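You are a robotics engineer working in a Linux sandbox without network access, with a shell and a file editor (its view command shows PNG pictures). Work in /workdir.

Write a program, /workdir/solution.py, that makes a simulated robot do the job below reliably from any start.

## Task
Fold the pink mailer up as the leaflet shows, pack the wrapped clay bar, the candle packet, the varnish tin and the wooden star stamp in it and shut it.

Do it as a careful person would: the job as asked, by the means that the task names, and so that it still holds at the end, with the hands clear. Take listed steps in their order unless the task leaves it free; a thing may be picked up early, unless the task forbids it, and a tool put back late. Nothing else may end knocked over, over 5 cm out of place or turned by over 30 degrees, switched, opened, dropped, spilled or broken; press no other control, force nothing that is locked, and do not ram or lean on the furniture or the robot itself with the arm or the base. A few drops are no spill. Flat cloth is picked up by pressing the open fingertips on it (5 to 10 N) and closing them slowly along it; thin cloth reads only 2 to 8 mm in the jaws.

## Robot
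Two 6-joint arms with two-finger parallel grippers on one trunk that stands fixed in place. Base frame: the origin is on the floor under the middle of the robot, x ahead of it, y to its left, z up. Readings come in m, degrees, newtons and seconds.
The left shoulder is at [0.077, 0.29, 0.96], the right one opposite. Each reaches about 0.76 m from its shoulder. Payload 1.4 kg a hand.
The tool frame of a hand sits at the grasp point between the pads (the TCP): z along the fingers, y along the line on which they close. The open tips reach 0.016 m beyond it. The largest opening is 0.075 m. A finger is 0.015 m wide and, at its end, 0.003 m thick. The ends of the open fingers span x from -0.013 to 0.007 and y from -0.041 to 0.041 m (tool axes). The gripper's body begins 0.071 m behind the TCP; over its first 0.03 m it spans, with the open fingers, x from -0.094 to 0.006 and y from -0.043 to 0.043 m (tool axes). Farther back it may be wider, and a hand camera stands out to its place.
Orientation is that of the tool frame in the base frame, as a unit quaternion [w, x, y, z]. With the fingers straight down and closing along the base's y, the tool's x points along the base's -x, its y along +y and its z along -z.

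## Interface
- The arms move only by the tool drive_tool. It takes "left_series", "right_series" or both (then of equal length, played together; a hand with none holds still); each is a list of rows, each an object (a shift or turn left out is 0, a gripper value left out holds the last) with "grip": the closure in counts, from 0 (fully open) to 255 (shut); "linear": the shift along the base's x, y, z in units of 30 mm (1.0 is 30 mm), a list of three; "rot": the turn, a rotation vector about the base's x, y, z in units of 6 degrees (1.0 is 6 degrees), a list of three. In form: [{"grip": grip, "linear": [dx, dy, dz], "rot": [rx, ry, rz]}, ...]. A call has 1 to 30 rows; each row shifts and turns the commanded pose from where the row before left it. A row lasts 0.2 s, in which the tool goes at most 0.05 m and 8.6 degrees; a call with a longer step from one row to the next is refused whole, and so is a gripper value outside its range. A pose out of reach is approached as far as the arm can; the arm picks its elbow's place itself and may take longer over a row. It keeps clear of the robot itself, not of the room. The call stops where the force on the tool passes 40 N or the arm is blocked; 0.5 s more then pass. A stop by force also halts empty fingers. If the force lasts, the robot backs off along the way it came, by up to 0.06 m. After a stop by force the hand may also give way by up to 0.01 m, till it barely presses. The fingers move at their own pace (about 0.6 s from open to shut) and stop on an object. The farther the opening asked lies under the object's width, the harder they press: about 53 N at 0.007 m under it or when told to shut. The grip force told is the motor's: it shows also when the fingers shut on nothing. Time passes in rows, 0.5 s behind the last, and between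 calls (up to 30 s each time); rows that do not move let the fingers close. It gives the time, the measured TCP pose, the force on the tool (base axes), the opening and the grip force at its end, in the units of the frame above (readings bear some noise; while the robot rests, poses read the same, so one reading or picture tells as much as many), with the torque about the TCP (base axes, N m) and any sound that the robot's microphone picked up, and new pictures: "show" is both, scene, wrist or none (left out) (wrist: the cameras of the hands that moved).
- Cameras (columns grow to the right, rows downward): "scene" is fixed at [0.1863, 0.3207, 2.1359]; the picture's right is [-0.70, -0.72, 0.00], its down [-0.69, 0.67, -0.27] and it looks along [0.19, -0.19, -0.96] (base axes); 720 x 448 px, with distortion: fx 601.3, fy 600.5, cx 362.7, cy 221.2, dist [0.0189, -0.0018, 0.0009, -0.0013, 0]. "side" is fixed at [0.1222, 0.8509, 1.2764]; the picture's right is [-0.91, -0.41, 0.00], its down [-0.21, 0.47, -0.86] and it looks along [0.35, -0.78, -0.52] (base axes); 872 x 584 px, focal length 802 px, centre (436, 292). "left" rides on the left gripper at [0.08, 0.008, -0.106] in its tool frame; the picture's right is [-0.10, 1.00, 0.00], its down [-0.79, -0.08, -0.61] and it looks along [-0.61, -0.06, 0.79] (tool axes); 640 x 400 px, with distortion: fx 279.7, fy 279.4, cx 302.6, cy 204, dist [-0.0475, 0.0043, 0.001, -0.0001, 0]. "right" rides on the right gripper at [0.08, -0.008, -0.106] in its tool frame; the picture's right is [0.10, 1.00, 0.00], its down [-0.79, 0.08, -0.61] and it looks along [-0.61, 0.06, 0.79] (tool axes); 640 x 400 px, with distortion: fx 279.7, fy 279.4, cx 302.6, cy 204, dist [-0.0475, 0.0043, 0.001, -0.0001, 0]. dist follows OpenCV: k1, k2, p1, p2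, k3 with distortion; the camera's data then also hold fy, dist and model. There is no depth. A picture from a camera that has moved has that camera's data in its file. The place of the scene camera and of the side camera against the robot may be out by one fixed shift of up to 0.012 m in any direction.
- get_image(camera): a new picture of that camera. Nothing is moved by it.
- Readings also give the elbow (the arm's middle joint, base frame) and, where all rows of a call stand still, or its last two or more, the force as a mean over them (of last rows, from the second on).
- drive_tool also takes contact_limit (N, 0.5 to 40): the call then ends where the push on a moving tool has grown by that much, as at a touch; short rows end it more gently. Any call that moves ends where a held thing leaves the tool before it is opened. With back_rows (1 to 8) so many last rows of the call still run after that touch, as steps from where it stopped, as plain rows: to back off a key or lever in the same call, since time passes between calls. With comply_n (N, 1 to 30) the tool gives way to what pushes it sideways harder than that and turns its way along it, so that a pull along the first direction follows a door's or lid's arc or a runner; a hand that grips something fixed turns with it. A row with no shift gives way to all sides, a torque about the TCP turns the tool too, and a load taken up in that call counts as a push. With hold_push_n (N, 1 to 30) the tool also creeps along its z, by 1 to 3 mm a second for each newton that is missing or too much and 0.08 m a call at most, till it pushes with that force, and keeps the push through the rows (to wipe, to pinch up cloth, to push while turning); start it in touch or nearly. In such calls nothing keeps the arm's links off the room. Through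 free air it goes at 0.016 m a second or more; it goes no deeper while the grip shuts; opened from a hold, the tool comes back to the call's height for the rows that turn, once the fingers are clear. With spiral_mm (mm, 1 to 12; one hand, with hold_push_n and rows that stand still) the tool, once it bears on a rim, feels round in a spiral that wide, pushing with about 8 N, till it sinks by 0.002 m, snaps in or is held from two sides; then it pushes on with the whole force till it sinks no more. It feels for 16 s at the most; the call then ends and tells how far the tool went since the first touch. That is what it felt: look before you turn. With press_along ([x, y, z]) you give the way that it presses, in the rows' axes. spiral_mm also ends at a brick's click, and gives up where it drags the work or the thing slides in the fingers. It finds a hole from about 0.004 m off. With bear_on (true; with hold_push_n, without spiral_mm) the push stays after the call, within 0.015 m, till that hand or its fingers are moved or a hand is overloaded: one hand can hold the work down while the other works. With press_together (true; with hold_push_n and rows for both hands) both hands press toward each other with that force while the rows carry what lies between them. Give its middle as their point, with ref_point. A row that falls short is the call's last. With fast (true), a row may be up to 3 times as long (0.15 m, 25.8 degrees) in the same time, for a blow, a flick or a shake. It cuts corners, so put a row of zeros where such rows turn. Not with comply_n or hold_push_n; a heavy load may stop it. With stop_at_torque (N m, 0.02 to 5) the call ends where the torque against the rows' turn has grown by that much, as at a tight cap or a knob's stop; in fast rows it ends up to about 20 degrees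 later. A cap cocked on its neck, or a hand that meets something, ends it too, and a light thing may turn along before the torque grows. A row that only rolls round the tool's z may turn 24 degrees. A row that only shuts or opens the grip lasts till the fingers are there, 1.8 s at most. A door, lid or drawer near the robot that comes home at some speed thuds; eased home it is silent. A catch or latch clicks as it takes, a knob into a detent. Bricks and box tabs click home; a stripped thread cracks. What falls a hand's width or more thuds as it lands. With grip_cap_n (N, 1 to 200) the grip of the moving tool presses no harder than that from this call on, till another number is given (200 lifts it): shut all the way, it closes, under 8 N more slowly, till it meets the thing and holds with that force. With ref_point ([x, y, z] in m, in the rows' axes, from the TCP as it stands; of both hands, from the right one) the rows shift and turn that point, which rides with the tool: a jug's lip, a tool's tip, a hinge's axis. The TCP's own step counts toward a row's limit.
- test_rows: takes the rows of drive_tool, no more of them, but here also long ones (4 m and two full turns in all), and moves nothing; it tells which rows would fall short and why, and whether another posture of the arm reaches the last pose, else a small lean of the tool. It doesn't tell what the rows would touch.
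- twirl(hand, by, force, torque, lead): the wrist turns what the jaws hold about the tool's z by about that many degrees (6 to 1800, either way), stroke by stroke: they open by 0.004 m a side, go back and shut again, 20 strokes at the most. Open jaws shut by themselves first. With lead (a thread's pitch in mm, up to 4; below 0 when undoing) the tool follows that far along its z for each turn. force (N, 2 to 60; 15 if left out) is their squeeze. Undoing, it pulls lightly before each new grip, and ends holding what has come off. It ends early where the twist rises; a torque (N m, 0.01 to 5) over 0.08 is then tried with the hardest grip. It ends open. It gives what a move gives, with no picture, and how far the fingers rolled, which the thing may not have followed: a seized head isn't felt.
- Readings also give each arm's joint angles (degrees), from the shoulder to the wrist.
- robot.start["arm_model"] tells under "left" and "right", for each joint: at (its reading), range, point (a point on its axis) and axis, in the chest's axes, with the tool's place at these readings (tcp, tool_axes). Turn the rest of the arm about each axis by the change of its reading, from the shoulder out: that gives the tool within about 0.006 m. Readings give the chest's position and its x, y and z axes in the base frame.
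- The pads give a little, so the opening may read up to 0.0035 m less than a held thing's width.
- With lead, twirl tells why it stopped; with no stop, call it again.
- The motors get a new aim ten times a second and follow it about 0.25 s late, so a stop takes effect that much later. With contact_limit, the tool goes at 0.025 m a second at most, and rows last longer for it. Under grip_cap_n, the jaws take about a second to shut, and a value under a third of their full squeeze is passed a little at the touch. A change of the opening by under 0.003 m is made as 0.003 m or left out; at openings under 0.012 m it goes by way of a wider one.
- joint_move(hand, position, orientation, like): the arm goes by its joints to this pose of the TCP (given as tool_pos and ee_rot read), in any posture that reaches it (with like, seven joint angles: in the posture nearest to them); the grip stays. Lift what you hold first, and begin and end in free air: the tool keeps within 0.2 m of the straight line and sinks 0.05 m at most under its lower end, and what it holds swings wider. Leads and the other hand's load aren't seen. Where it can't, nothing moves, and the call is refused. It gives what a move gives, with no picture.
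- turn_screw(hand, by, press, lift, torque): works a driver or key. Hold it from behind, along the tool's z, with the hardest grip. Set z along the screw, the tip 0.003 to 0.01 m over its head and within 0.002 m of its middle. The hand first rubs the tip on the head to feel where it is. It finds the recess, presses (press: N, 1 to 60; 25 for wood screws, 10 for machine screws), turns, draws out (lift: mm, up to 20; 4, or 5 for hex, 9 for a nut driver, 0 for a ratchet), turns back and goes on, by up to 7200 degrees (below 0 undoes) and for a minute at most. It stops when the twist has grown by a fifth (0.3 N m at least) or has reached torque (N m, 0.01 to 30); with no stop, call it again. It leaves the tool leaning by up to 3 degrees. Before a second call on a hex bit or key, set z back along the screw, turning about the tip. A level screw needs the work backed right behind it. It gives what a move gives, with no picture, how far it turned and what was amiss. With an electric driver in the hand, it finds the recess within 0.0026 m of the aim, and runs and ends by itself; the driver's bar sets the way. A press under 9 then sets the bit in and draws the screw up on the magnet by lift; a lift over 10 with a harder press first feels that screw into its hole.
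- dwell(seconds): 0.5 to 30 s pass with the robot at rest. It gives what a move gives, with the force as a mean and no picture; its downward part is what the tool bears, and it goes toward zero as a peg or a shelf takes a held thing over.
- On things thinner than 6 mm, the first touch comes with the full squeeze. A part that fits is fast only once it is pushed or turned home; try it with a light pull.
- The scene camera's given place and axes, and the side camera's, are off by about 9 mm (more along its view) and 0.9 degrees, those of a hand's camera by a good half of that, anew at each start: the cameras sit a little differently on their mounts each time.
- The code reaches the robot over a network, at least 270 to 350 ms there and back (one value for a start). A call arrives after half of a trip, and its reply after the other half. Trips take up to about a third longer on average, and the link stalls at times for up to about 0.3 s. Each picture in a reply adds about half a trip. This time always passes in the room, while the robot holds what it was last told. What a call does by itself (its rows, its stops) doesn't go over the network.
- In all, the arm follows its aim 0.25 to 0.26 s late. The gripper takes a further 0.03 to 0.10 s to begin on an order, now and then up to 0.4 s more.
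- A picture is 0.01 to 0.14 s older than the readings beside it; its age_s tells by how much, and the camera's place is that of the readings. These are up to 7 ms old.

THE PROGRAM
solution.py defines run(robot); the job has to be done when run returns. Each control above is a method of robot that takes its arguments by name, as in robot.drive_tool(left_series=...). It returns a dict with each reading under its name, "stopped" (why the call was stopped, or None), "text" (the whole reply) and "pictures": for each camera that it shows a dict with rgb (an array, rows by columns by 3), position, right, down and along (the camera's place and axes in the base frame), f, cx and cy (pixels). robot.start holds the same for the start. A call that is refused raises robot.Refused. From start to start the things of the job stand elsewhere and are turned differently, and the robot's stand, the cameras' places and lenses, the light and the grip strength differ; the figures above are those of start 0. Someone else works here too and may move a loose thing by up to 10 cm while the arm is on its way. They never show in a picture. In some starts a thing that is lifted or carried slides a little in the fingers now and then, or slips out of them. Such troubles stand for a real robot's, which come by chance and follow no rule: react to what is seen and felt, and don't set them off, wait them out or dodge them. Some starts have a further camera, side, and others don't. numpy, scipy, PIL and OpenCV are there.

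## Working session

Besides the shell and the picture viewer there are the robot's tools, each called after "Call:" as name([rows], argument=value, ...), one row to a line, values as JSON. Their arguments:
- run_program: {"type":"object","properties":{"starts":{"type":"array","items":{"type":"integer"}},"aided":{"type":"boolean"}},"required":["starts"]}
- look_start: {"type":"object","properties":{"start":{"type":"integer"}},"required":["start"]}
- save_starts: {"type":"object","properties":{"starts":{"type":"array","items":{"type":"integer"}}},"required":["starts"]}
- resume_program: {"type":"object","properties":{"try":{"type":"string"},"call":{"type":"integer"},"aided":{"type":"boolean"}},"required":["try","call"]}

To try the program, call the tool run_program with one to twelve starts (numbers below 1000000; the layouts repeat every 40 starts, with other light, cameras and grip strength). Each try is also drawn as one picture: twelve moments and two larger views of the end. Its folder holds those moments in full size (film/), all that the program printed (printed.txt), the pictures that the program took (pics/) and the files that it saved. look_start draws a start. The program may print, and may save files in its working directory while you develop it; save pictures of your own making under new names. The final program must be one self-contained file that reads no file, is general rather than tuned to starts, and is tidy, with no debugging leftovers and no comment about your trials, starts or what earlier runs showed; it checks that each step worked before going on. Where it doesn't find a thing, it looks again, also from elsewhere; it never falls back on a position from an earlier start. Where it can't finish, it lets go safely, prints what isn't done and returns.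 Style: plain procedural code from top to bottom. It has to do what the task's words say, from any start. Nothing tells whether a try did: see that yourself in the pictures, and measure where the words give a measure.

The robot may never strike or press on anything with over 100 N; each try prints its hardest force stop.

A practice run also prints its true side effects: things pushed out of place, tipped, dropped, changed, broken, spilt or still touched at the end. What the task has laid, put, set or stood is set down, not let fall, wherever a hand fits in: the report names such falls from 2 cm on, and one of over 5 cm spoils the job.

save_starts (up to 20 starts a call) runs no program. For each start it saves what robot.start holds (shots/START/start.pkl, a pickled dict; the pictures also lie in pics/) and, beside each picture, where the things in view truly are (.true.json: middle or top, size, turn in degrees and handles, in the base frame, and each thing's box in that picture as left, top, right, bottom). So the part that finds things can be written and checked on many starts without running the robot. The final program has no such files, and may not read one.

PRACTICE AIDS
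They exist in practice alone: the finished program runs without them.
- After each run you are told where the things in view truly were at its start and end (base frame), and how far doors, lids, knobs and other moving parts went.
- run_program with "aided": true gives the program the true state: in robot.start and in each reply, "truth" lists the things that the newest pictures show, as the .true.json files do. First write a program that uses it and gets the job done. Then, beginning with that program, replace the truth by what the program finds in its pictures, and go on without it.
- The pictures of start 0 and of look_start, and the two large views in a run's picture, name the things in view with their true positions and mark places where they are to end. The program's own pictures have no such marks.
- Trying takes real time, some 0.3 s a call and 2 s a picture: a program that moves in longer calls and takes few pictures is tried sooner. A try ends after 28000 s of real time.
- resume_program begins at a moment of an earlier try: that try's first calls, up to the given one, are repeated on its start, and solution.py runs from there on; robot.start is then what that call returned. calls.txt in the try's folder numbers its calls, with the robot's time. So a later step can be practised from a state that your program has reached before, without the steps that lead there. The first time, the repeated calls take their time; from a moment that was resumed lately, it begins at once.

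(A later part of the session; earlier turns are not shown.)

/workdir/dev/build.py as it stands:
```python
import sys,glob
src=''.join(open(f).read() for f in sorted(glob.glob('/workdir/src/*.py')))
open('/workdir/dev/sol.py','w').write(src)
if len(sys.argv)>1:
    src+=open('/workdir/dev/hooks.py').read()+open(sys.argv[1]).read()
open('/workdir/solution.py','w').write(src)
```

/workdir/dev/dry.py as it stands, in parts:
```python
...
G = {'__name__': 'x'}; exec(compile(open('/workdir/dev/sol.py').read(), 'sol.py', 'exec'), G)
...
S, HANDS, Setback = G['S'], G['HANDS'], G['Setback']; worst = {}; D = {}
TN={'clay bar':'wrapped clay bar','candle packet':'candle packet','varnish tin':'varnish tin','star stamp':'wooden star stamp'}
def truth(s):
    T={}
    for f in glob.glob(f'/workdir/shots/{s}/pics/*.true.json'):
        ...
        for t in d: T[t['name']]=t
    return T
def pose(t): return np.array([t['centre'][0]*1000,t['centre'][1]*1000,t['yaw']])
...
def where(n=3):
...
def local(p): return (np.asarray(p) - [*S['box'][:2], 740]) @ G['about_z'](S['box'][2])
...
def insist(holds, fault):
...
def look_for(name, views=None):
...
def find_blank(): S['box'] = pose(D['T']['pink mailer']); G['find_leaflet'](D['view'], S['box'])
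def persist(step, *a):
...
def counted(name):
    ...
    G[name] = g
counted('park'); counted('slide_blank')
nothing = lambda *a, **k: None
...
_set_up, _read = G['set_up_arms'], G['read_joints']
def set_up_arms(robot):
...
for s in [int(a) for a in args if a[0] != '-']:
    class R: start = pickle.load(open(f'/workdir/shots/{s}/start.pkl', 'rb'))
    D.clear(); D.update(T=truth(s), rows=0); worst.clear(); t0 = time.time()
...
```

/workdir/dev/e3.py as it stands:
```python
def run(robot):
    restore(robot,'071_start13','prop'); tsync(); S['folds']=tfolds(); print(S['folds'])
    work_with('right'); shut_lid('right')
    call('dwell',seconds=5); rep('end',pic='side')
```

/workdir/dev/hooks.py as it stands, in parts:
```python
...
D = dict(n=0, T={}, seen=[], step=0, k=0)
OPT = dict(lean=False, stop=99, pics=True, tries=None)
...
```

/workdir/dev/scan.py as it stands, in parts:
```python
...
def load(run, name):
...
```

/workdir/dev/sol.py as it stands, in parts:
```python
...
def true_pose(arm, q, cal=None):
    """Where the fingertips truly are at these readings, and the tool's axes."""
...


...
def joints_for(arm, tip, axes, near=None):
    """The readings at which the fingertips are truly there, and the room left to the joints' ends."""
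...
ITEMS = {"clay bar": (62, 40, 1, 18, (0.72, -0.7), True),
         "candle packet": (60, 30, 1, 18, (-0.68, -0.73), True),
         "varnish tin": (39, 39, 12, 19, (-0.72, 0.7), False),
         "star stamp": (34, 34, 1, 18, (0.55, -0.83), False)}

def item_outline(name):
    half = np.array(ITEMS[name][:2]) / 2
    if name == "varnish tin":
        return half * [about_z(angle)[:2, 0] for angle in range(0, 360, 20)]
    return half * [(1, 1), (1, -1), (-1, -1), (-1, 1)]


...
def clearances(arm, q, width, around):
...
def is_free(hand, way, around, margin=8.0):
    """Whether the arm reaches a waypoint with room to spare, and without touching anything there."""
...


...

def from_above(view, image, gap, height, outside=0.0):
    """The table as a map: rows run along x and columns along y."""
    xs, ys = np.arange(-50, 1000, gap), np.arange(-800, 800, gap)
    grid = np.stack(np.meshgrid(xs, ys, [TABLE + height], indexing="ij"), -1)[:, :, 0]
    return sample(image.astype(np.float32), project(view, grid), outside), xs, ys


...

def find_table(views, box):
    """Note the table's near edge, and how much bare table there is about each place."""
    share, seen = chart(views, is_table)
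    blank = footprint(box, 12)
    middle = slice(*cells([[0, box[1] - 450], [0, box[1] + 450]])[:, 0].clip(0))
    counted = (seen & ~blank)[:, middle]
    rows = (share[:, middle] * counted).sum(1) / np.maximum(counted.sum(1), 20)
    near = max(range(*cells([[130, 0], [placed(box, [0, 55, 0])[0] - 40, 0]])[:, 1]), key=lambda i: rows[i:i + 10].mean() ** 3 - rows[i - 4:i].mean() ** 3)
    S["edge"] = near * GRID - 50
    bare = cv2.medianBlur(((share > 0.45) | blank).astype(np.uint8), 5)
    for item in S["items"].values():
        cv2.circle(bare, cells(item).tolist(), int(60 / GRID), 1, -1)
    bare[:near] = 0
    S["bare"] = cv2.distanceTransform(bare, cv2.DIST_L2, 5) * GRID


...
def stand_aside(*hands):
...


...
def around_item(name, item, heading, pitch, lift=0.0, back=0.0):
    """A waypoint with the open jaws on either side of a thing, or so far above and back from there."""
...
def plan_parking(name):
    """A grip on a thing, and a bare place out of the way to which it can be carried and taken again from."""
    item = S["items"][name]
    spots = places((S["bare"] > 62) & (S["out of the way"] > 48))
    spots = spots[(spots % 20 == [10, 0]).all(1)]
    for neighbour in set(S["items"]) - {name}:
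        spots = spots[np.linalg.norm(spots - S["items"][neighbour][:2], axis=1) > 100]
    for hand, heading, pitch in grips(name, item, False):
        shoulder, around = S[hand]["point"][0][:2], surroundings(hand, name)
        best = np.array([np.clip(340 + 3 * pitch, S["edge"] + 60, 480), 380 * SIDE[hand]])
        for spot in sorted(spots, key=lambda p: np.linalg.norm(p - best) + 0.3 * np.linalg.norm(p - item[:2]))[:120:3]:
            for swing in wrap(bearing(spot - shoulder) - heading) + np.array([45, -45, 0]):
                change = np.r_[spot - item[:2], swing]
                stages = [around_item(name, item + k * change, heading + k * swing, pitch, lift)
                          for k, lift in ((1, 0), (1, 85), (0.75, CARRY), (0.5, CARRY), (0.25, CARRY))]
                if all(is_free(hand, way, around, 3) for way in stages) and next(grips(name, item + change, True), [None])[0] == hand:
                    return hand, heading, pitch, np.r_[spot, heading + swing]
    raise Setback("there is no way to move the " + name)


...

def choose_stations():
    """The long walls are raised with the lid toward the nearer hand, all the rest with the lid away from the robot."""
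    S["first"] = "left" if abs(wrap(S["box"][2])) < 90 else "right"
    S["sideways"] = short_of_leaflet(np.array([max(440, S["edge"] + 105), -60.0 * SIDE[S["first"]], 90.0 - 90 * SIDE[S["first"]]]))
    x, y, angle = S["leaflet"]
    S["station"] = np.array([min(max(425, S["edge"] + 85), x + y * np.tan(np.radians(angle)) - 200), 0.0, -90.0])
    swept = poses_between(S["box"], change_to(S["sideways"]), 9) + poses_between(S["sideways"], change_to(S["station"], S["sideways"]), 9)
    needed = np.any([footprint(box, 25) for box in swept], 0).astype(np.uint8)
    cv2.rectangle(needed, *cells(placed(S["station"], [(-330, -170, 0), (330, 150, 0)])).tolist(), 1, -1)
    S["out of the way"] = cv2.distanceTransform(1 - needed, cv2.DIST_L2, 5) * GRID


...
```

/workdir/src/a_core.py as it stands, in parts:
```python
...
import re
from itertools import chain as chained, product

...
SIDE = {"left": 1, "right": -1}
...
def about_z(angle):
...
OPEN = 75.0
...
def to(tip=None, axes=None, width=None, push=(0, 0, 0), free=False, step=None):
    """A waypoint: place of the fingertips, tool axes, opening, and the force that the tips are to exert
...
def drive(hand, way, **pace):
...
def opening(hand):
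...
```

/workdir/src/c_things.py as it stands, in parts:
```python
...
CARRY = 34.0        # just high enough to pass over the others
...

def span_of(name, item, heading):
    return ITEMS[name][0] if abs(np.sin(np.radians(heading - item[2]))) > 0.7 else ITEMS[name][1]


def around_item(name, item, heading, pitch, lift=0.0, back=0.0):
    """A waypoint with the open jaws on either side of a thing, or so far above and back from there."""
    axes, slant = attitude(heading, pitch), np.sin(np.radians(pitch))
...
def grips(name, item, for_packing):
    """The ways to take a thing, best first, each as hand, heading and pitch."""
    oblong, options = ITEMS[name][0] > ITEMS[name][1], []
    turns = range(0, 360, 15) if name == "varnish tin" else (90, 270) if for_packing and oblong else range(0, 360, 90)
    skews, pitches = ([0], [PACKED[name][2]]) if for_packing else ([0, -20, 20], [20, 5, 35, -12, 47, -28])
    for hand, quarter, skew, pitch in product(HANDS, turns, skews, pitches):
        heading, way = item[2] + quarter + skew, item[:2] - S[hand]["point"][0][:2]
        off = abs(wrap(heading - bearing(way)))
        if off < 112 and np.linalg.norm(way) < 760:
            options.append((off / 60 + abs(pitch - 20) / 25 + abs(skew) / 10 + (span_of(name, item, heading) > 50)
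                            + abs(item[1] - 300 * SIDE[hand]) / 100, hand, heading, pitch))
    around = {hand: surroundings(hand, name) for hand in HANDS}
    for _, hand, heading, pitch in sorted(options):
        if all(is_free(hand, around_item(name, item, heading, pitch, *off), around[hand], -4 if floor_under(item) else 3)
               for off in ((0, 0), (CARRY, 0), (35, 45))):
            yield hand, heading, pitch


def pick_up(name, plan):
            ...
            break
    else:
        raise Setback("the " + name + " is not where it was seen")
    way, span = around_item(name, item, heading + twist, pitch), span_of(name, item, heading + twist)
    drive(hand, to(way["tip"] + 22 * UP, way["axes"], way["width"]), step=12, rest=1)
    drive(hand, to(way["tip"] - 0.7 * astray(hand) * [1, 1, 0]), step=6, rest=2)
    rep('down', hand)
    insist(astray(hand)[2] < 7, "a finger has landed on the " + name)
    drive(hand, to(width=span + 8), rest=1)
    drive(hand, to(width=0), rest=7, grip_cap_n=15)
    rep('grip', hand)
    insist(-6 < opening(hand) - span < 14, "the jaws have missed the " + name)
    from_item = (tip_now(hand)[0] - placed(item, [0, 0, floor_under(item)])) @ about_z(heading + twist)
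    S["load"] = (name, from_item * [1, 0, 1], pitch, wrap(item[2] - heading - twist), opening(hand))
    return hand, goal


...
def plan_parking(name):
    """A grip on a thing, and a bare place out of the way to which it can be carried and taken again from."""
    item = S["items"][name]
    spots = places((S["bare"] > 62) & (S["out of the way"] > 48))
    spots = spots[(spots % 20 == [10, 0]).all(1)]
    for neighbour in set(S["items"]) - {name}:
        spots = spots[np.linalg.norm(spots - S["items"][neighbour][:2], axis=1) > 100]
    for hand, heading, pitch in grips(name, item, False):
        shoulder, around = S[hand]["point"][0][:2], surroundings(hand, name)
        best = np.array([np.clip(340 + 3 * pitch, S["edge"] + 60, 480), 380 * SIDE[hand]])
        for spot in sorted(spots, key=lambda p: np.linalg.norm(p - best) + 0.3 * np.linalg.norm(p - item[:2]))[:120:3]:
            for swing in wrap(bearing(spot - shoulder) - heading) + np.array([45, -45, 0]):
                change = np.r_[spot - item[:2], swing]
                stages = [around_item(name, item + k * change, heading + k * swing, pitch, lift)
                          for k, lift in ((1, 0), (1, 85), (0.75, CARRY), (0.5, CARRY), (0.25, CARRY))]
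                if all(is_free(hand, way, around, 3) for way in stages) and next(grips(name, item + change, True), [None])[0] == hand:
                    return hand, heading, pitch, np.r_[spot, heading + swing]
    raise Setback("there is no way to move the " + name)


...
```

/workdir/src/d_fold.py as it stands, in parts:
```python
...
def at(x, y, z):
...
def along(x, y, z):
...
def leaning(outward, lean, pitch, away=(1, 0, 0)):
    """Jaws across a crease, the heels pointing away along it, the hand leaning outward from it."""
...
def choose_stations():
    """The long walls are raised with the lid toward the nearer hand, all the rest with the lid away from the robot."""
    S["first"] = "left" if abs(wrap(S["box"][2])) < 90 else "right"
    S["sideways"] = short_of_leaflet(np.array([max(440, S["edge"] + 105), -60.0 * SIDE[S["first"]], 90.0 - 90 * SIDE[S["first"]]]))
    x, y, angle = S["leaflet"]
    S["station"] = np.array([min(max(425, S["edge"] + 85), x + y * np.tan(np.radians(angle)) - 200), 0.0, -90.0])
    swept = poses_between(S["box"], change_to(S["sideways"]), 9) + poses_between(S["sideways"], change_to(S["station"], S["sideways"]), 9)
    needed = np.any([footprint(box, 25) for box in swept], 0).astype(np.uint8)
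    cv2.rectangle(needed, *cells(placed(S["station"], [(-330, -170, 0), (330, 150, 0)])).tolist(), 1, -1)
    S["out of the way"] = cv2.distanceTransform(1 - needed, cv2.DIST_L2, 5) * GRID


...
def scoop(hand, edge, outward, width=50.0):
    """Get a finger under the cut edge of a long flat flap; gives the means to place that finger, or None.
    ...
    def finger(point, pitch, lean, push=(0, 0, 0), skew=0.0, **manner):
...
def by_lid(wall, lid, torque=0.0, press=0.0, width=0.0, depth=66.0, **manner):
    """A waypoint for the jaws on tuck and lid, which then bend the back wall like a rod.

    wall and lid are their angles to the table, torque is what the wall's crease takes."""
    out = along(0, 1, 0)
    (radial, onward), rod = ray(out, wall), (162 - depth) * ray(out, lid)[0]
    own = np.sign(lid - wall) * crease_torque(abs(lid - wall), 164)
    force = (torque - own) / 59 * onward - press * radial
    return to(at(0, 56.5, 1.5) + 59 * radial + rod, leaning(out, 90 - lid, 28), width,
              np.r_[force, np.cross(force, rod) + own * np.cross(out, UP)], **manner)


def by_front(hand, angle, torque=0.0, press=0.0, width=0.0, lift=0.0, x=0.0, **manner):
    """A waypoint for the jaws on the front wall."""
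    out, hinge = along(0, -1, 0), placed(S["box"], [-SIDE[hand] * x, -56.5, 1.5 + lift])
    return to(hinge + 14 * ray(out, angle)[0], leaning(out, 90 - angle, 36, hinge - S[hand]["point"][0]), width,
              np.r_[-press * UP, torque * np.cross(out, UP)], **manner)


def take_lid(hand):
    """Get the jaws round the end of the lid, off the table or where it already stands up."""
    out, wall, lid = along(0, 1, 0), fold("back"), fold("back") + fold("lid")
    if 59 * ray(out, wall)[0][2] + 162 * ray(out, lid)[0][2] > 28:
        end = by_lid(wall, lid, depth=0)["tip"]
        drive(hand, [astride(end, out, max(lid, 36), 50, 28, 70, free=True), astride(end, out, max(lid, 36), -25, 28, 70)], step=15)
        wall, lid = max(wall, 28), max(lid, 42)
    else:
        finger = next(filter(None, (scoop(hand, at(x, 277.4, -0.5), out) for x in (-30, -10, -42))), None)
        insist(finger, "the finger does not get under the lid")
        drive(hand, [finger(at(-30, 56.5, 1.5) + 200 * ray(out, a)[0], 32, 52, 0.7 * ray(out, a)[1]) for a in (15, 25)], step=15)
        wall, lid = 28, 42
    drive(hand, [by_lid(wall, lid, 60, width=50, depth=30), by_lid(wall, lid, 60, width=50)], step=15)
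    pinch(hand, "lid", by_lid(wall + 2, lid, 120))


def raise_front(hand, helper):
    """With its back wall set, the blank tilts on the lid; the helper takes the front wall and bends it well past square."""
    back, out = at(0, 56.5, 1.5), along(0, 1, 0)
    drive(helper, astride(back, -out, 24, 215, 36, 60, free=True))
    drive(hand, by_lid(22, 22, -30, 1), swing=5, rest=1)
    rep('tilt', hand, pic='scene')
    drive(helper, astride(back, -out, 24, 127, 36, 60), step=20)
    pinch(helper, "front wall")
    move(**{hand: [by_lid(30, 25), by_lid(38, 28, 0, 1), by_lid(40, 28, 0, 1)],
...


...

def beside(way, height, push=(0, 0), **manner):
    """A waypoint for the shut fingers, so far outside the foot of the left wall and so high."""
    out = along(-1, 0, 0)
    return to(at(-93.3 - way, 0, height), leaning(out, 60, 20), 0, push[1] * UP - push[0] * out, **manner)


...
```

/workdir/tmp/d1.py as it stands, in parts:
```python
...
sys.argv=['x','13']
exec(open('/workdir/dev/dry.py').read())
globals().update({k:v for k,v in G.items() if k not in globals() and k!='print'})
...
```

```bash
cd /workdir && kill -- -$(cat /tmp/bash_jobs.1000/144fe8992b9f/pid); cat > tmp/lay.py <<'EOF'
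import sys
ids=[int(a) for a in sys.argv[1:]]
sys.argv=['x']
exec(open('/workdir/dev/dry.py').read())
import cv2
ims=[]
for s in ids:
    class R: start = pickle.load(open(f'/workdir/shots/{s}/start.pkl', 'rb'))
    D.clear(); D.update(T=truth(s), rows=0); set_up_arms(R); v=D['view']; find_blank()
    for n in TN: look_for(n)
    G['find_table']([v],S['box']); G['choose_stations']()
    m,xs,ys=G['from_above'](v,v['rgb'],5.0,0); m=np.ascontiguousarray(m.astype(np.uint8)[:,:,::-1])
    m[(S['bare']>62)&(S['out of the way']>48),1]=220
    m[S['out of the way']==0,0]=200
    cells,placed=G['cells'],G['placed']
    cv2.line(m,cells([S['edge'],-800]).tolist(),cells([S['edge'],800]).tolist(),(0,255,255))
    cv2.line(m,*cells(placed(S['leaflet'],[[0,-205,0],[0,205,0]])).tolist(),(255,0,0))
    for n,it in S['items'].items(): cv2.polylines(m,[cells(placed(it,G['flat'](G['item_outline'](n))))],True,(0,0,255))
    for y in (300,-300): cv2.circle(m,cells([80,y]).tolist(),3,(255,255,255),-1); cv2.circle(m,cells([80,y]).tolist(),100,(255,255,255),1)
    m=np.ascontiguousarray(m[::-1,::-1]); cv2.putText(m,str(s),(5,15),0,0.6,(0,255,255),2); ims.append(m[:190])
    print(s,{n[:3]:it.round().astype(int).tolist() for n,it in S['items'].items()},S['edge'],S['leaflet'].round())
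while len(ims)%4: ims.append(ims[0]*0)
cv2.imwrite('/workdir/tmp/m.png',np.vstack([np.hstack(ims[i:i+4]) for i in range(0,len(ims),4)]))
EOF
export OMP_NUM_THREADS=1; python3 tmp/lay.py 1 2 6 8 22 23 24 25 26 0 3 4 9 10 11 12
```

```text
1 {'cla': [300, 255, -34], 'can': [470, 270, -3], 'var': [443, -276, -22], 'sta': [429, -359, 30]} 200.0 [670.  28.   2.]
2 {'cla': [413, 441, 101], 'can': [723, 311, 90], 'var': [378, -139, 5], 'sta': [470, -213, -57]} 300.0 [752. -23. -10.]
6 {'cla': [363, 335, -86], 'can': [545, 309, 72], 'var': [278, -306, 33], 'sta': [548, -264, -162]} 205.0 [681.  88.   0.]
8 {'cla': [271, 173, 40], 'can': [559, 143, -90], 'var': [474, -372, 0], 'sta': [400, -418, -36]} 200.0 [ 658. -162.   -1.]
22 {'cla': [529, 364, -45], 'can': [503, 287, -161], 'var': [566, -176, 106], 'sta': [494, -242, 118]} 305.0 [746. -34.  -8.]
23 {'cla': [332, 279, -163], 'can': [566, 349, -116], 'var': [495, -440, 81], 'sta': [436, -322, -140]} 250.0 [733.  -2.  -1.]
24 {'cla': [468, 155, 5], 'can': [313, 243, -18], 'var': [263, -362, -39], 'sta': [411, -451, 145]} 155.0 [594. -87.  -1.]
25 {'cla': [212, 202, -49], 'can': [290, 377, -154], 'var': [378, -442, -126], 'sta': [385, -265, 66]} 165.0 [625.  40.  -2.]
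26 {'cla': [350, 214, -166], 'can': [539, 119, -176], 'var': [470, -339, 107], 'sta': [568, -314, 101]} 250.0 [700.  -9.   5.]
0 {'cla': [538, 466, -46], 'can': [451, 301, -18], 'var': [582, -219, -3], 'sta': [405, -340, -125]} 300.0 [758.  31.  -6.]
3 {'cla': [477, 336, 65], 'can': [522, 149, -167], 'var': [474, -356, 78], 'sta': [252, -297, 94]} 195.0 [664. -79.   4.]
4 {'cla': [353, 265, 21], 'can': [610, 219, 9], 'var': [341, -347, -115], 'sta': [435, -264, -101]} 205.0 [664. -89.   2.]
9 {'cla': [494, 312, 29], 'can': [519, 442, 27], 'var': [360, -276, -77], 'sta': [628, -272, -130]} 200.0 [681.  12.   0.]
10 {'cla': [470, 360, -136], 'can': [382, 271, 111], 'var': [434, -398, -111], 'sta': [382, -253, 42]} 250.0 [ 734. -136.    1.]
11 {'cla': [379, 175, 127], 'can': [479, 272, -157], 'var': [663, -320, -81], 'sta': [607, -402, 90]} 300.0 [753.  14.   5.]
12 {'cla': [536, 85, 160], 'can': [701, 26, -157], 'var': [576, -467, -168], 'sta': [723, -440, -161]} 350.0 [ 795. -239.    6.]
```

View /workdir/tmp/m.png

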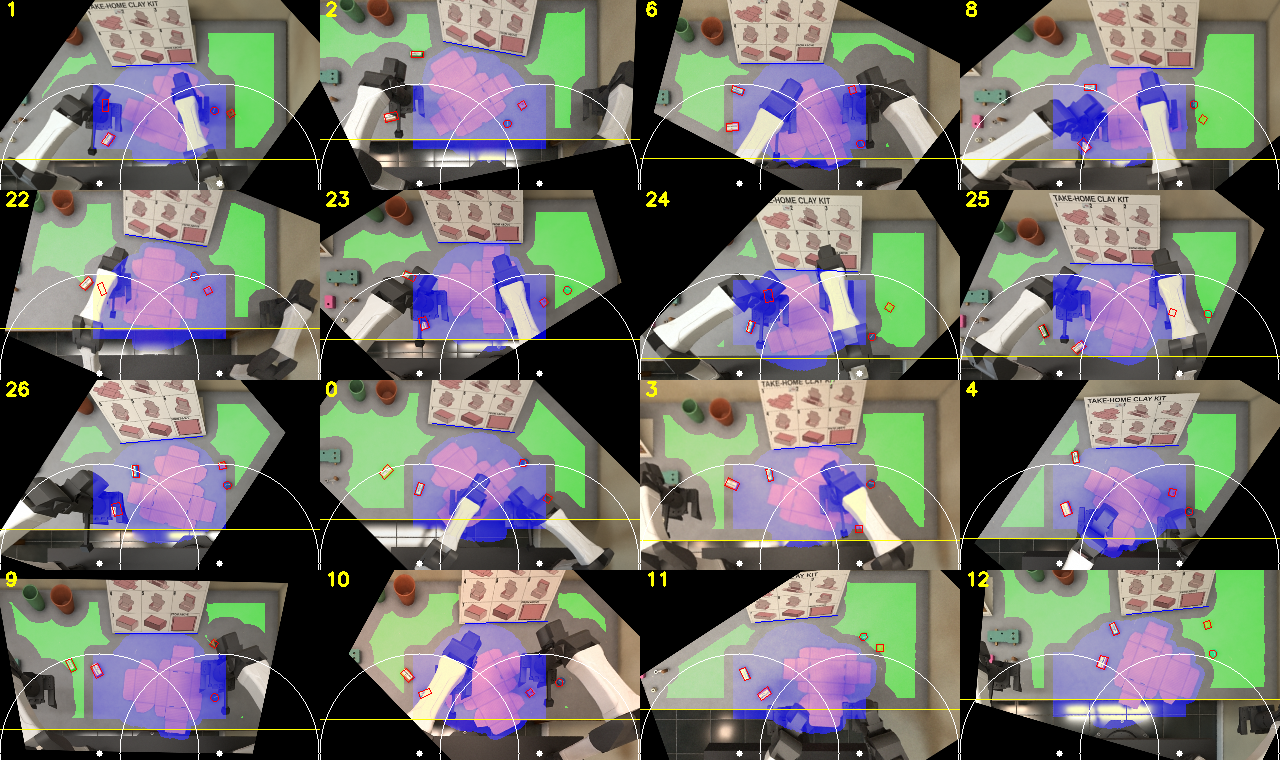

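```bash
cd /workdir && cat > tmp/d2.py <<'EOF'
import sys
sys.argv=['x']
exec(open('/workdir/dev/dry.py').read())
globals().update({k:v for k,v in G.items() if k not in globals() and k!='print'})
class R: start = pickle.load(open(f'/workdir/shots/2/start.pkl', 'rb'))
_set_up(R)
print(S['left']['limits'].T)
ar=(cKDTree(np.zeros((1,3))),np.zeros((1,4)))
for pitch in (20,35,42,47,50,53,56):
  for lift,back in ((0,0),(34,0),(35,45)):
    ok=[]
    for d in range(140,720,5):
        w=around_item('candle packet',np.array([80+d,300,90.]),0,pitch,lift,back) if S.update(box=np.array([0,0,0.])) is None else 0
        q,r=joints_for(S['left'],w['tip'],w['axes'])
        if r>0: ok.append((d,r,clearances(S['left'],q,75,ar)[2]))
    print(pitch,lift,back,ok[0][0],ok[-1][0],'r>5:',max(d for d,r,c in ok if r>5),'table',round(ok[-1][2]))
names={}
for s in range(40):
    T=truth(s)
    for n,t in T.items():
        if not n.startswith('pink') and n not in TN.values(): names.setdefault(n,[]).append(t)
    o=[]
    for n,tn in TN.items():
        if tn in T:
            p=pose(T[tn]); d=min(np.hypot(p[0]-80,p[1]-y) for y in (300,-300))
            if d>590 or d<230: o.append((n,p.round().astype(int).tolist(),round(d)))
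    if o: print(s,o)
for n,l in names.items(): print(n,len(l),l[0].get('size'),np.min([t['centre'][1] for t in l]))
EOF
python3 tmp/d2.py
```

```text
[[-148.  -88.    2.  -88.    2. -118.]
 [ 173.  118.  175.   88.  178.  118.]]
20 0 0 175 555 r>5: 555 table 7
20 34 0 160 550 r>5: 550 table 41
20 35 45 140 560 r>5: 560 table 84
35 0 0 245 620 r>5: 620 table 7
35 34 0 235 620 r>5: 620 table 41
35 35 45 230 640 r>5: 640 table 79
42 0 0 275 650 r>5: 650 table 7
42 34 0 265 645 r>5: 645 table 41
42 35 45 280 675 r>5: 675 table 76
47 0 0 295 665 r>5: 665 table 7
47 34 0 290 665 r>5: 665 table 41
47 35 45 310 695 r>5: 695 table 73
50 0 0 305 680 r>5: 675 table 7
50 34 0 300 675 r>5: 675 table 41
50 35 45 325 710 r>5: 710 table 71
53 0 0 310 685 r>5: 685 table 3
53 34 0 310 690 r>5: 685 table 37
53 35 45 340 715 r>5: 715 table 65
56 0 0 320 695 r>5: 695 table -5
56 34 0 325 695 r>5: 695 table 29
56 35 45 355 715 r>5: 715 table 56
1 [('clay bar', [300, 255, -34], 225)]
2 [('candle packet', [723, 311, 90], 643)]
3 [('star stamp', [252, -297, 94], 172)]
6 [('varnish tin', [278, -306, 33], 198)]
8 [('clay bar', [271, 173, 40], 229)]
12 [('candle packet', [701, 26, -157], 679), ('star stamp', [723, -440, -161], 658)]
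14 [('clay bar', [264, 260, -75], 188), ('star stamp', [247, -155, -35], 221)]
19 [('varnish tin', [264, -389, 164], 204)]
21 [('clay bar', [248, 319, -41], 169), ('varnish tin', [252, -403, 136], 200)]
24 [('varnish tin', [263, -362, -39], 193)]
25 [('clay bar', [212, 202, -49], 164), ('candle packet', [290, 377, -154], 224)]
32 [('varnish tin', [287, -373, 93], 219)]
33 [('candle packet', [234, 137, 53], 224)]
34 [('star stamp', [258, -416, 106], 212)]
35 [('candle packet', [273, 324, 36], 194)]
39 [('candle packet', [674, 135, 34], 616)]
roller hand crank 5 [0.073, 0.019, 0.043] 0.538
roller side plate 1 [0.152, 0.066, 0.012] 0.569
cheek rest 1 [0.1, 0.08, 0.012] 0.565
```

```bash
cd /workdir && cat > tmp/d3.py <<'EOF'
import sys
sys.argv=['x']
exec(open('/workdir/dev/dry.py').read())
globals().update({k:v for k,v in G.items() if k not in globals() and k!='print'})
class R: start = pickle.load(open(f'/workdir/shots/24/start.pkl', 'rb'))
_plan=G['plan_leg']
def plan(arm,start,goal,count):
    try: return _plan(arm,start,goal,count)
    except Setback:
        tip = goal['tip'] if goal['tip'] is not None else true_pose(arm, start[0])[0]
        ax = goal['axes'] if goal['axes'] is not None else true_pose(arm, start[0])[1]
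        print('   unreachable', local(tip), joints_for(arm, tip, ax), 'from', start[0]); raise
G['plan_leg']=plan
for x,y in [(345,-60),(360,-60),(360,-30),(360,-90),(375,-60),(390,-60),(470,-60),(480,-60)]:
    D.clear(); D.update(T=truth(24), rows=0); worst.clear(); set_up_arms(R)
    S.update(box=np.array([x,y,0.]),first='left',leaflet=np.array([x+236,0,0.]))
    S['fixtures'] = placed(S["leaflet"], [(0.45 * way, y, 0.89 * way) for way in range(0, 321, 20) for y in range(-220, 221, 20)])
    stand_aside(*HANDS); worst.clear()
    persist_=persist
    try: persist(raise_long_walls)
    except Setback: pass
    print(x,y,D.get('fail'),worst)
EOF
python3 tmp/d3.py
```

```text
   unreachable [-35.9 250.3  30.4] (array([ 12.8,   4.7, 163.3, -25.9,  78.9,  22.9]), np.float64(-0.28649034425794184)) from [ 20.7   4.5 161.7 -21.7  87.    7.6]
345 -60 raise_long_walls(): a pose that the job needs is out of reach take_lid:1469>scoop:1427>plan:8>plan_leg:229 {}
   unreachable [-35.9 231.4  70.7] (array([ -3.2,  13.6, 163.3, -41.3,  45.7,  31. ]), np.float64(-0.3133479983799816)) from [ -5.6  18.5 162.7 -42.7  45.6  26.6]
360 -60 raise_long_walls(): a pose that the job needs is out of reach take_lid:1471>plan:8>plan_leg:229 {'body <genexpr>:1469>scoop:1427': (-2.7, 'left'), 'body <genexpr>:1469>scoop:1433': (-7.7, 'left')}
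   unreachable [  0.  -59.5  53.2] (array([ 12.8,  46. , 157.5, -90.5,  53.8,  60.6]), np.float64(-2.546623710304118)) from [ -7.1  28.2 159.9 -65.5  36.2  47. ]
360 -30 raise_long_walls(): a pose that the job needs is out of reach raise_front:1483>plan:8>plan_leg:229 {'body <genexpr>:1469>scoop:1427': (-6.6, 'left'), 'body <genexpr>:1469>scoop:1433': (-7.7, 'left'), 'body raise_long_walls:1494>take_lid:1471': (-4.9, 'left')}
   unreachable [-35.9 254.6  40.6] (array([  2.7,  19.3, 163.5, -46.8,  54.9,  30.4]), np.float64(-0.4733483828161411)) from [ 19.7   8.7 158.4 -25.9  83.   28.4]
360 -90 raise_long_walls(): a pose that the job needs is out of reach take_lid:1469>scoop:1433>plan:8>plan_leg:229 {}
375 -60 None {}
390 -60 None {}
470 -60 None {}
480 -60 None {}
```

```bash
cd /workdir && python3 - <<'EOF'
p='src/d_fold.py'; s=open(p).read()
s=s.replace('''    x, y, angle = S["leaflet"]
''','''    S["beyond"] = np.clip(400 - S["sideways"][0], 0, 45)      # where the blank lies near, the hands take it further out
    x, y, angle = S["leaflet"]
''')
s=s.replace("[(-330, -170, 0), (330, 150, 0)]","[(-300, -170, 0), (300, 150, 0)]")
s=s.replace("return to(at(0, 56.5, 1.5) + 59 * radial + rod,","return to(at(S[\"beyond\"], 56.5, 1.5) + 59 * radial + rod,")
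s=s.replace("lift=0.0, x=0.0, **manner):","lift=0.0, x=None, **manner):")
s=s.replace("placed(S[\"box\"], [-SIDE[hand] * x, -56.5, 1.5 + lift])","placed(S[\"box\"], [-SIDE[hand] * (x or S[\"beyond\"]), -56.5, 1.5 + lift])")
s=s.replace("(scoop(hand, at(x, 277.4, -0.5), out) for x in (-30, -10, -42))","(scoop(hand, at(S[\"beyond\"] + x, 277.4, -0.5), out) for x in (-30, -10, -42))")
s=s.replace("finger(at(-30, 56.5, 1.5) + 200","finger(at(S[\"beyond\"] - 30, 56.5, 1.5) + 200")
s=s.replace("back, out = at(0, 56.5, 1.5), along(0, 1, 0)","back, out = at(S[\"beyond\"], 56.5, 1.5), along(0, 1, 0)")
s=s.replace('''def beside(way, height, push=(0, 0), **manner):
    """A waypoint for the shut fingers, so far outside the foot of the left wall and so high."""
    out = along(-1, 0, 0)
    return to(at(-93.3 - way, 0, height), leaning(out, 60, 20),''','''def beside(way, height, push=(0, 0), **manner):
    """A waypoint for the shut fingers, so far outside the foot of the left wall and so high."""
    out = along(-1, 0, 0)
    return to(at(-93.3 - way, 0, height), leaning(out, np.interp(way, [105, 150], [60, 48]), 20),''')
open(p,'w').write(s)

p='src/c_things.py'; s=open(p).read()
s=s.replace('''def span_of(name, item, heading):
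    return ITEMS[name][0] if abs(np.sin(np.radians(heading - item[2]))) > 0.7 else ITEMS[name][1]
''','''def span_of(name, item, heading):
    """How wide a thing is between the pads of a hand with this heading."""
    outline = item_outline(name) @ about_z(item[2] - heading)[:2, :2].T
    rim = np.linspace(outline, np.roll(outline, 1, 0), 40).reshape(-1, 2)
    return np.ptp(rim[np.abs(rim[:, 0]) < 8, 1])
''')
s=s.replace("([0, -20, 20], [20, 5, 35, -12, 47, -28])","([0, -20, 20, -40, 40], [20, 5, 35, -12, 44, 52, -28])")
s=s.replace('''        if off < 112 and np.linalg.norm(way) < 760:
            options.append((off / 60 + abs(pitch - 20) / 25 + abs(skew) / 10 + (span_of(name, item, heading) > 50)
''','''        if off < 112 and np.linalg.norm(way) < 720 and (span := span_of(name, item, heading)) < 64:
            options.append((off / 60 + abs(pitch - 20) / 25 + abs(skew) / 10 + (span > 50)
''')
s=s.replace("    drive(hand, to(width=span + 8), rest=1)\n","    drive(hand, to(width=min(span + 8, OPEN)), rest=1)\n")
s=s.replace('''    insist(-6 < opening(hand) - span < 14, "the jaws''','''    insist(opening(hand) > ITEMS[name][1] - 6, "the jaws''')
s=s.replace('''                stages = [around_item(name, item + k * change, heading + k * swing, pitch, lift)
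                          for k, lift in ((1, 0), (1, 85), (0.75, CARRY), (0.5, CARRY), (0.25, CARRY))]
                if all(is_free(hand, way, around, 3) for way in stages) and next(grips(name, item + change, True), [None])[0] == hand:
''','''                stages = (around_item(name, item + k * change, heading + k * swing, pitch, lift)
                          for k, lift in [(1, 0), (1, 85)] + [(k, CARRY) for k in np.arange(0.1, 1, 0.1)])
                if abs(swing) < 170 and all(is_free(hand, way, around, 3) for way in stages) and any(grips(name, item + change, True)):
''')
s=s.replace("    for hand, heading, pitch in grips(name, item, False):","    for hand, heading, pitch in islice(grips(name, item, False), 12):")
open(p,'w').write(s)
p='src/a_core.py'; s=open(p).read()
s=s.replace("from itertools import chain as chained, product","from itertools import chain as chained, islice, product")
open(p,'w').write(s)
p='dev/dry.py'; s=open(p).read()
s=s.replace("counted('park')","""_chart = G['chart']
def chart(views, test):
    share, seen = _chart(views, test)
    if test is G['is_table']:
        fill = np.zeros(seen.shape, bool); fill[(D['edge'] + 50) // 5:170, (800 - 540) // 5:(800 + 490) // 5] = True
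        share = np.where(fill & (~seen | (G['cv2'].dilate((~seen).astype(np.uint8), np.ones((15, 15))) > 0)), 1, share)
    return share, seen
_table = G['find_table']
def find_table(views, box):
    G['chart'] = _chart; _table(views, box); D['edge'] = int(S['edge']); G['chart'] = chart; _table(views, box); S['edge'] = D['edge']; G['chart'] = _chart
G['find_table'] = find_table
counted('park')""")
open(p,'w').write(s)
EOF
export OMP_NUM_THREADS=1 OPENBLAS_NUM_THREADS=1 && python3 dev/build.py && (timeout 560 python3 dev/dry.py $(seq 0 19) > tmp/dA.txt 2>&1 & timeout 560 python3 dev/dry.py $(seq 20 39) > tmp/dB.txt 2>&1; wait) ; cat tmp/dA.txt tmp/dB.txt | grep -v "arms lock_side" | cut -c1-200
```

```text
0 box [428.  15. -51.] edge 300 B [440. -60.   0.] A 425.0 rows 4392 parks 2 slides 2 15s
1 box [ 382.  -31. -111.] edge 200 B [433.  60. 180.] A 425.0 rows 4492 parks 3 slides 2 16s
2 box [474.  39. -58.] edge 300 B [440. -60.   0.] A 425.0 rows 4503 parks 3 slides 2 15s
3 box [ 378.  -62. -104.] edge 195 B [416.3  60.  180. ] A 425.0 rows 4544 parks 3 slides 3 14s
4 box [410. -37.  63.] edge 205 B [426.6 -60.    0. ] A 425.0 rows 4467 parks 3 slides 2 12s
5 box [ 372. -114. -120.] edge 250 B [440.  60. 180.] A 425.0 rows 4406 parks 2 slides 2 12s
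6 box [ 388. -106.   23.] edge 205 B [440. -60.   0.] A 425.0 rows 4513 parks 4 slides 1 12s
7 box [463. -25. -67.] edge 300 B [440. -60.   0.] A 425.0 rows 4513 parks 3 slides 2 13s
8 box [372. -91. -84.] edge 200 B [423.6 -60.    0. ] A 425.0 rows 4464 parks 2 slides 3 13s
9 box [398. -99.  -6.] edge 200 B [440. -60.   0.] A 425.0 rows 4397 parks 3 slides 1 13s
10 box [449. -16. 117.] edge 250 B [440.  60. 180.] A 425.0 rows 4383 parks 2 slides 2 12s
11 box [ 493. -138.   87.] edge 300 B [440. -60.   0.] A 425.0 rows 4561 parks 3 slides 3 13s
12 box [ 520. -119.  159.] edge 350 B [455.  60. 180.] A 435.0 rows 4516 parks 3 slides 2 15s
13 box [ 466. -103.  -84.] edge 350 B [455. -60.   0.] A 435.0 rows 4558 parks 3 slides 3 14s
14 box [ 384.  127. -173.] edge 200 B [439.6  60.  180. ] A 425.0 rows 4539 parks 4 slides 1 14s
15 box [ 390. -274.   24.] edge 205 B [435.6 -60.    0. ] A 425.0 rows 4400 parks 2 slides 2 13s
16 box [ 418. -123.  -82.] edge 305 B [440. -60.   0.] A 425.0 rows 4594 parks 3 slides 3 13s
17 box [313. -55. -79.] edge 200 B [424.7 -60.    0. ] A 425.0 rows 4571 parks 3 slides 3 15s
18 box [ 329.  -93. -121.] edge 200 B [439.1  60.  180. ] A 425.0 rows 4414 parks 2 slides 2 13s
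19 box [513. -39. 123.] edge 200 B [440.  60. 180.] A 425.0 rows 4496 parks 3 slides 2 14s
20 box [416. -89. -99.] edge 250 B [440.  60. 180.] A 425.0 rows 4673 parks 4 slides 3 16s
21 box [429.  80. 106.] edge 170 B [384.5  60.  180. ] A 418.0 rows 4462 parks 2 slides 3 17s
22 box [428.  29. -97.] edge 305 B [440.  60. 180.] A 425.0 rows 4568 parks 3 slides 3 13s
23 box [498. -72.   0.] edge 250 B [440. -60.   0.] A 425.0 rows 4288 parks 2 slides 1 11s
24 box [294. -54. -72.] edge 155 B [358.8 -60.    0. ] A 396.0 rows 4421 parks 2 slides 3 12s
     body hold_at_station:1596>hold_by_front:1567 -8.1 left
     body hold_at_station:1597>shift_box:1576 0.7 left
     body fold_ear:1614>travel:554 -8.9 right
     body fold_ears:1658>fold_ear:1614 -13.1 right
     body fold_ears:1658>fold_ear:1615 1.3 right
25 box [369. -62. -17.] edge 165 B [385. -60.   0.] A 423.0 rows 4299 parks 2 slides 1 11s
26 box [ 386.  -62. -104.] edge 250 B [440.  60. 180.] A 425.0 rows 4560 parks 3 slides 3 14s
27 box [ 395. -176.  -56.] edge 245 B [440. -60.   0.] A 425.0 rows 4394 parks 2 slides 2 14s
28 box [454. -72.  24.] edge 305 B [440. -60.   0.] A 425.0 rows 4441 parks 3 slides 1 14s
29 box [ 264. -199. -101.] edge 175 B [393.1  60.  180. ] A 425.0 rows 4609 parks 3 slides 3 15s
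30 box [462. -69. 147.] edge 250 B [440.  60. 180.] A 425.0 rows 4458 parks 3 slides 1 14s
31 box [ 474.  -33. -122.] edge 300 B [440.  60. 180.] A 425.0 rows 4610 parks 4 slides 2 14s
32 box [ 361. -179.   -6.] edge 170 B [366.2 -60.    0. ] A 399.0 rows 4298 parks 2 slides 1 12s
     body hold_at_station:1596>hold_by_front:1567 -3.1 left
     body fold_ear:1614>travel:554 -5.4 right
     body fold_ears:1658>fold_ear:1614 -9.6 right
33 box [ 293.  -80. -114.] edge 185 B [440.  60. 180.] A 425.0 rows 4490 parks 2 slides 3 14s
34 box [ 398. -140.  112.] edge 180 B [332.2  60.  180. ] A 385.0 rows 1041 parks 2 slides 2 4s
   FAIL raise_long_walls(): a pose that the job needs is out of reach take_lid:1473>scoop:1437>plan_leg:229
     body lay_blank:1948>slide_blank:1402 -1.8 left
     body <genexpr>:1473>scoop:1431 -6.2 right
35 box [473. -73.  65.] edge 200 B [412.1 -60.    0. ] A 425.0 rows 4469 parks 3 slides 2 14s
36 box [ 445.    7. -113.] edge 300 B [440.  60. 180.] A 425.0 rows 4380 parks 2 slides 2 13s
37 box [ 352.   40. -115.] edge 200 B [419.1  60.  180. ] A 425.0 rows 4603 parks 4 slides 2 15s
38 box [467. -57. 180.] edge 300 B [440.  60. 180.] A 425.0 rows 4546 parks 4 slides 1 13s
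39 box [ 428. -127. -116.] edge 300 B [440.  60. 180.] A 425.0 rows 4399 parks 2 slides 2 13s
```

```bash
cd /workdir
echo "OPT.update(lean=True, tries=3)" > dev/e3.py && python3 dev/build.py dev/e3.py && python3 -c "
import ast;ast.parse(open('/workdir/solution.py').read())"
```

```text
(no output)
```

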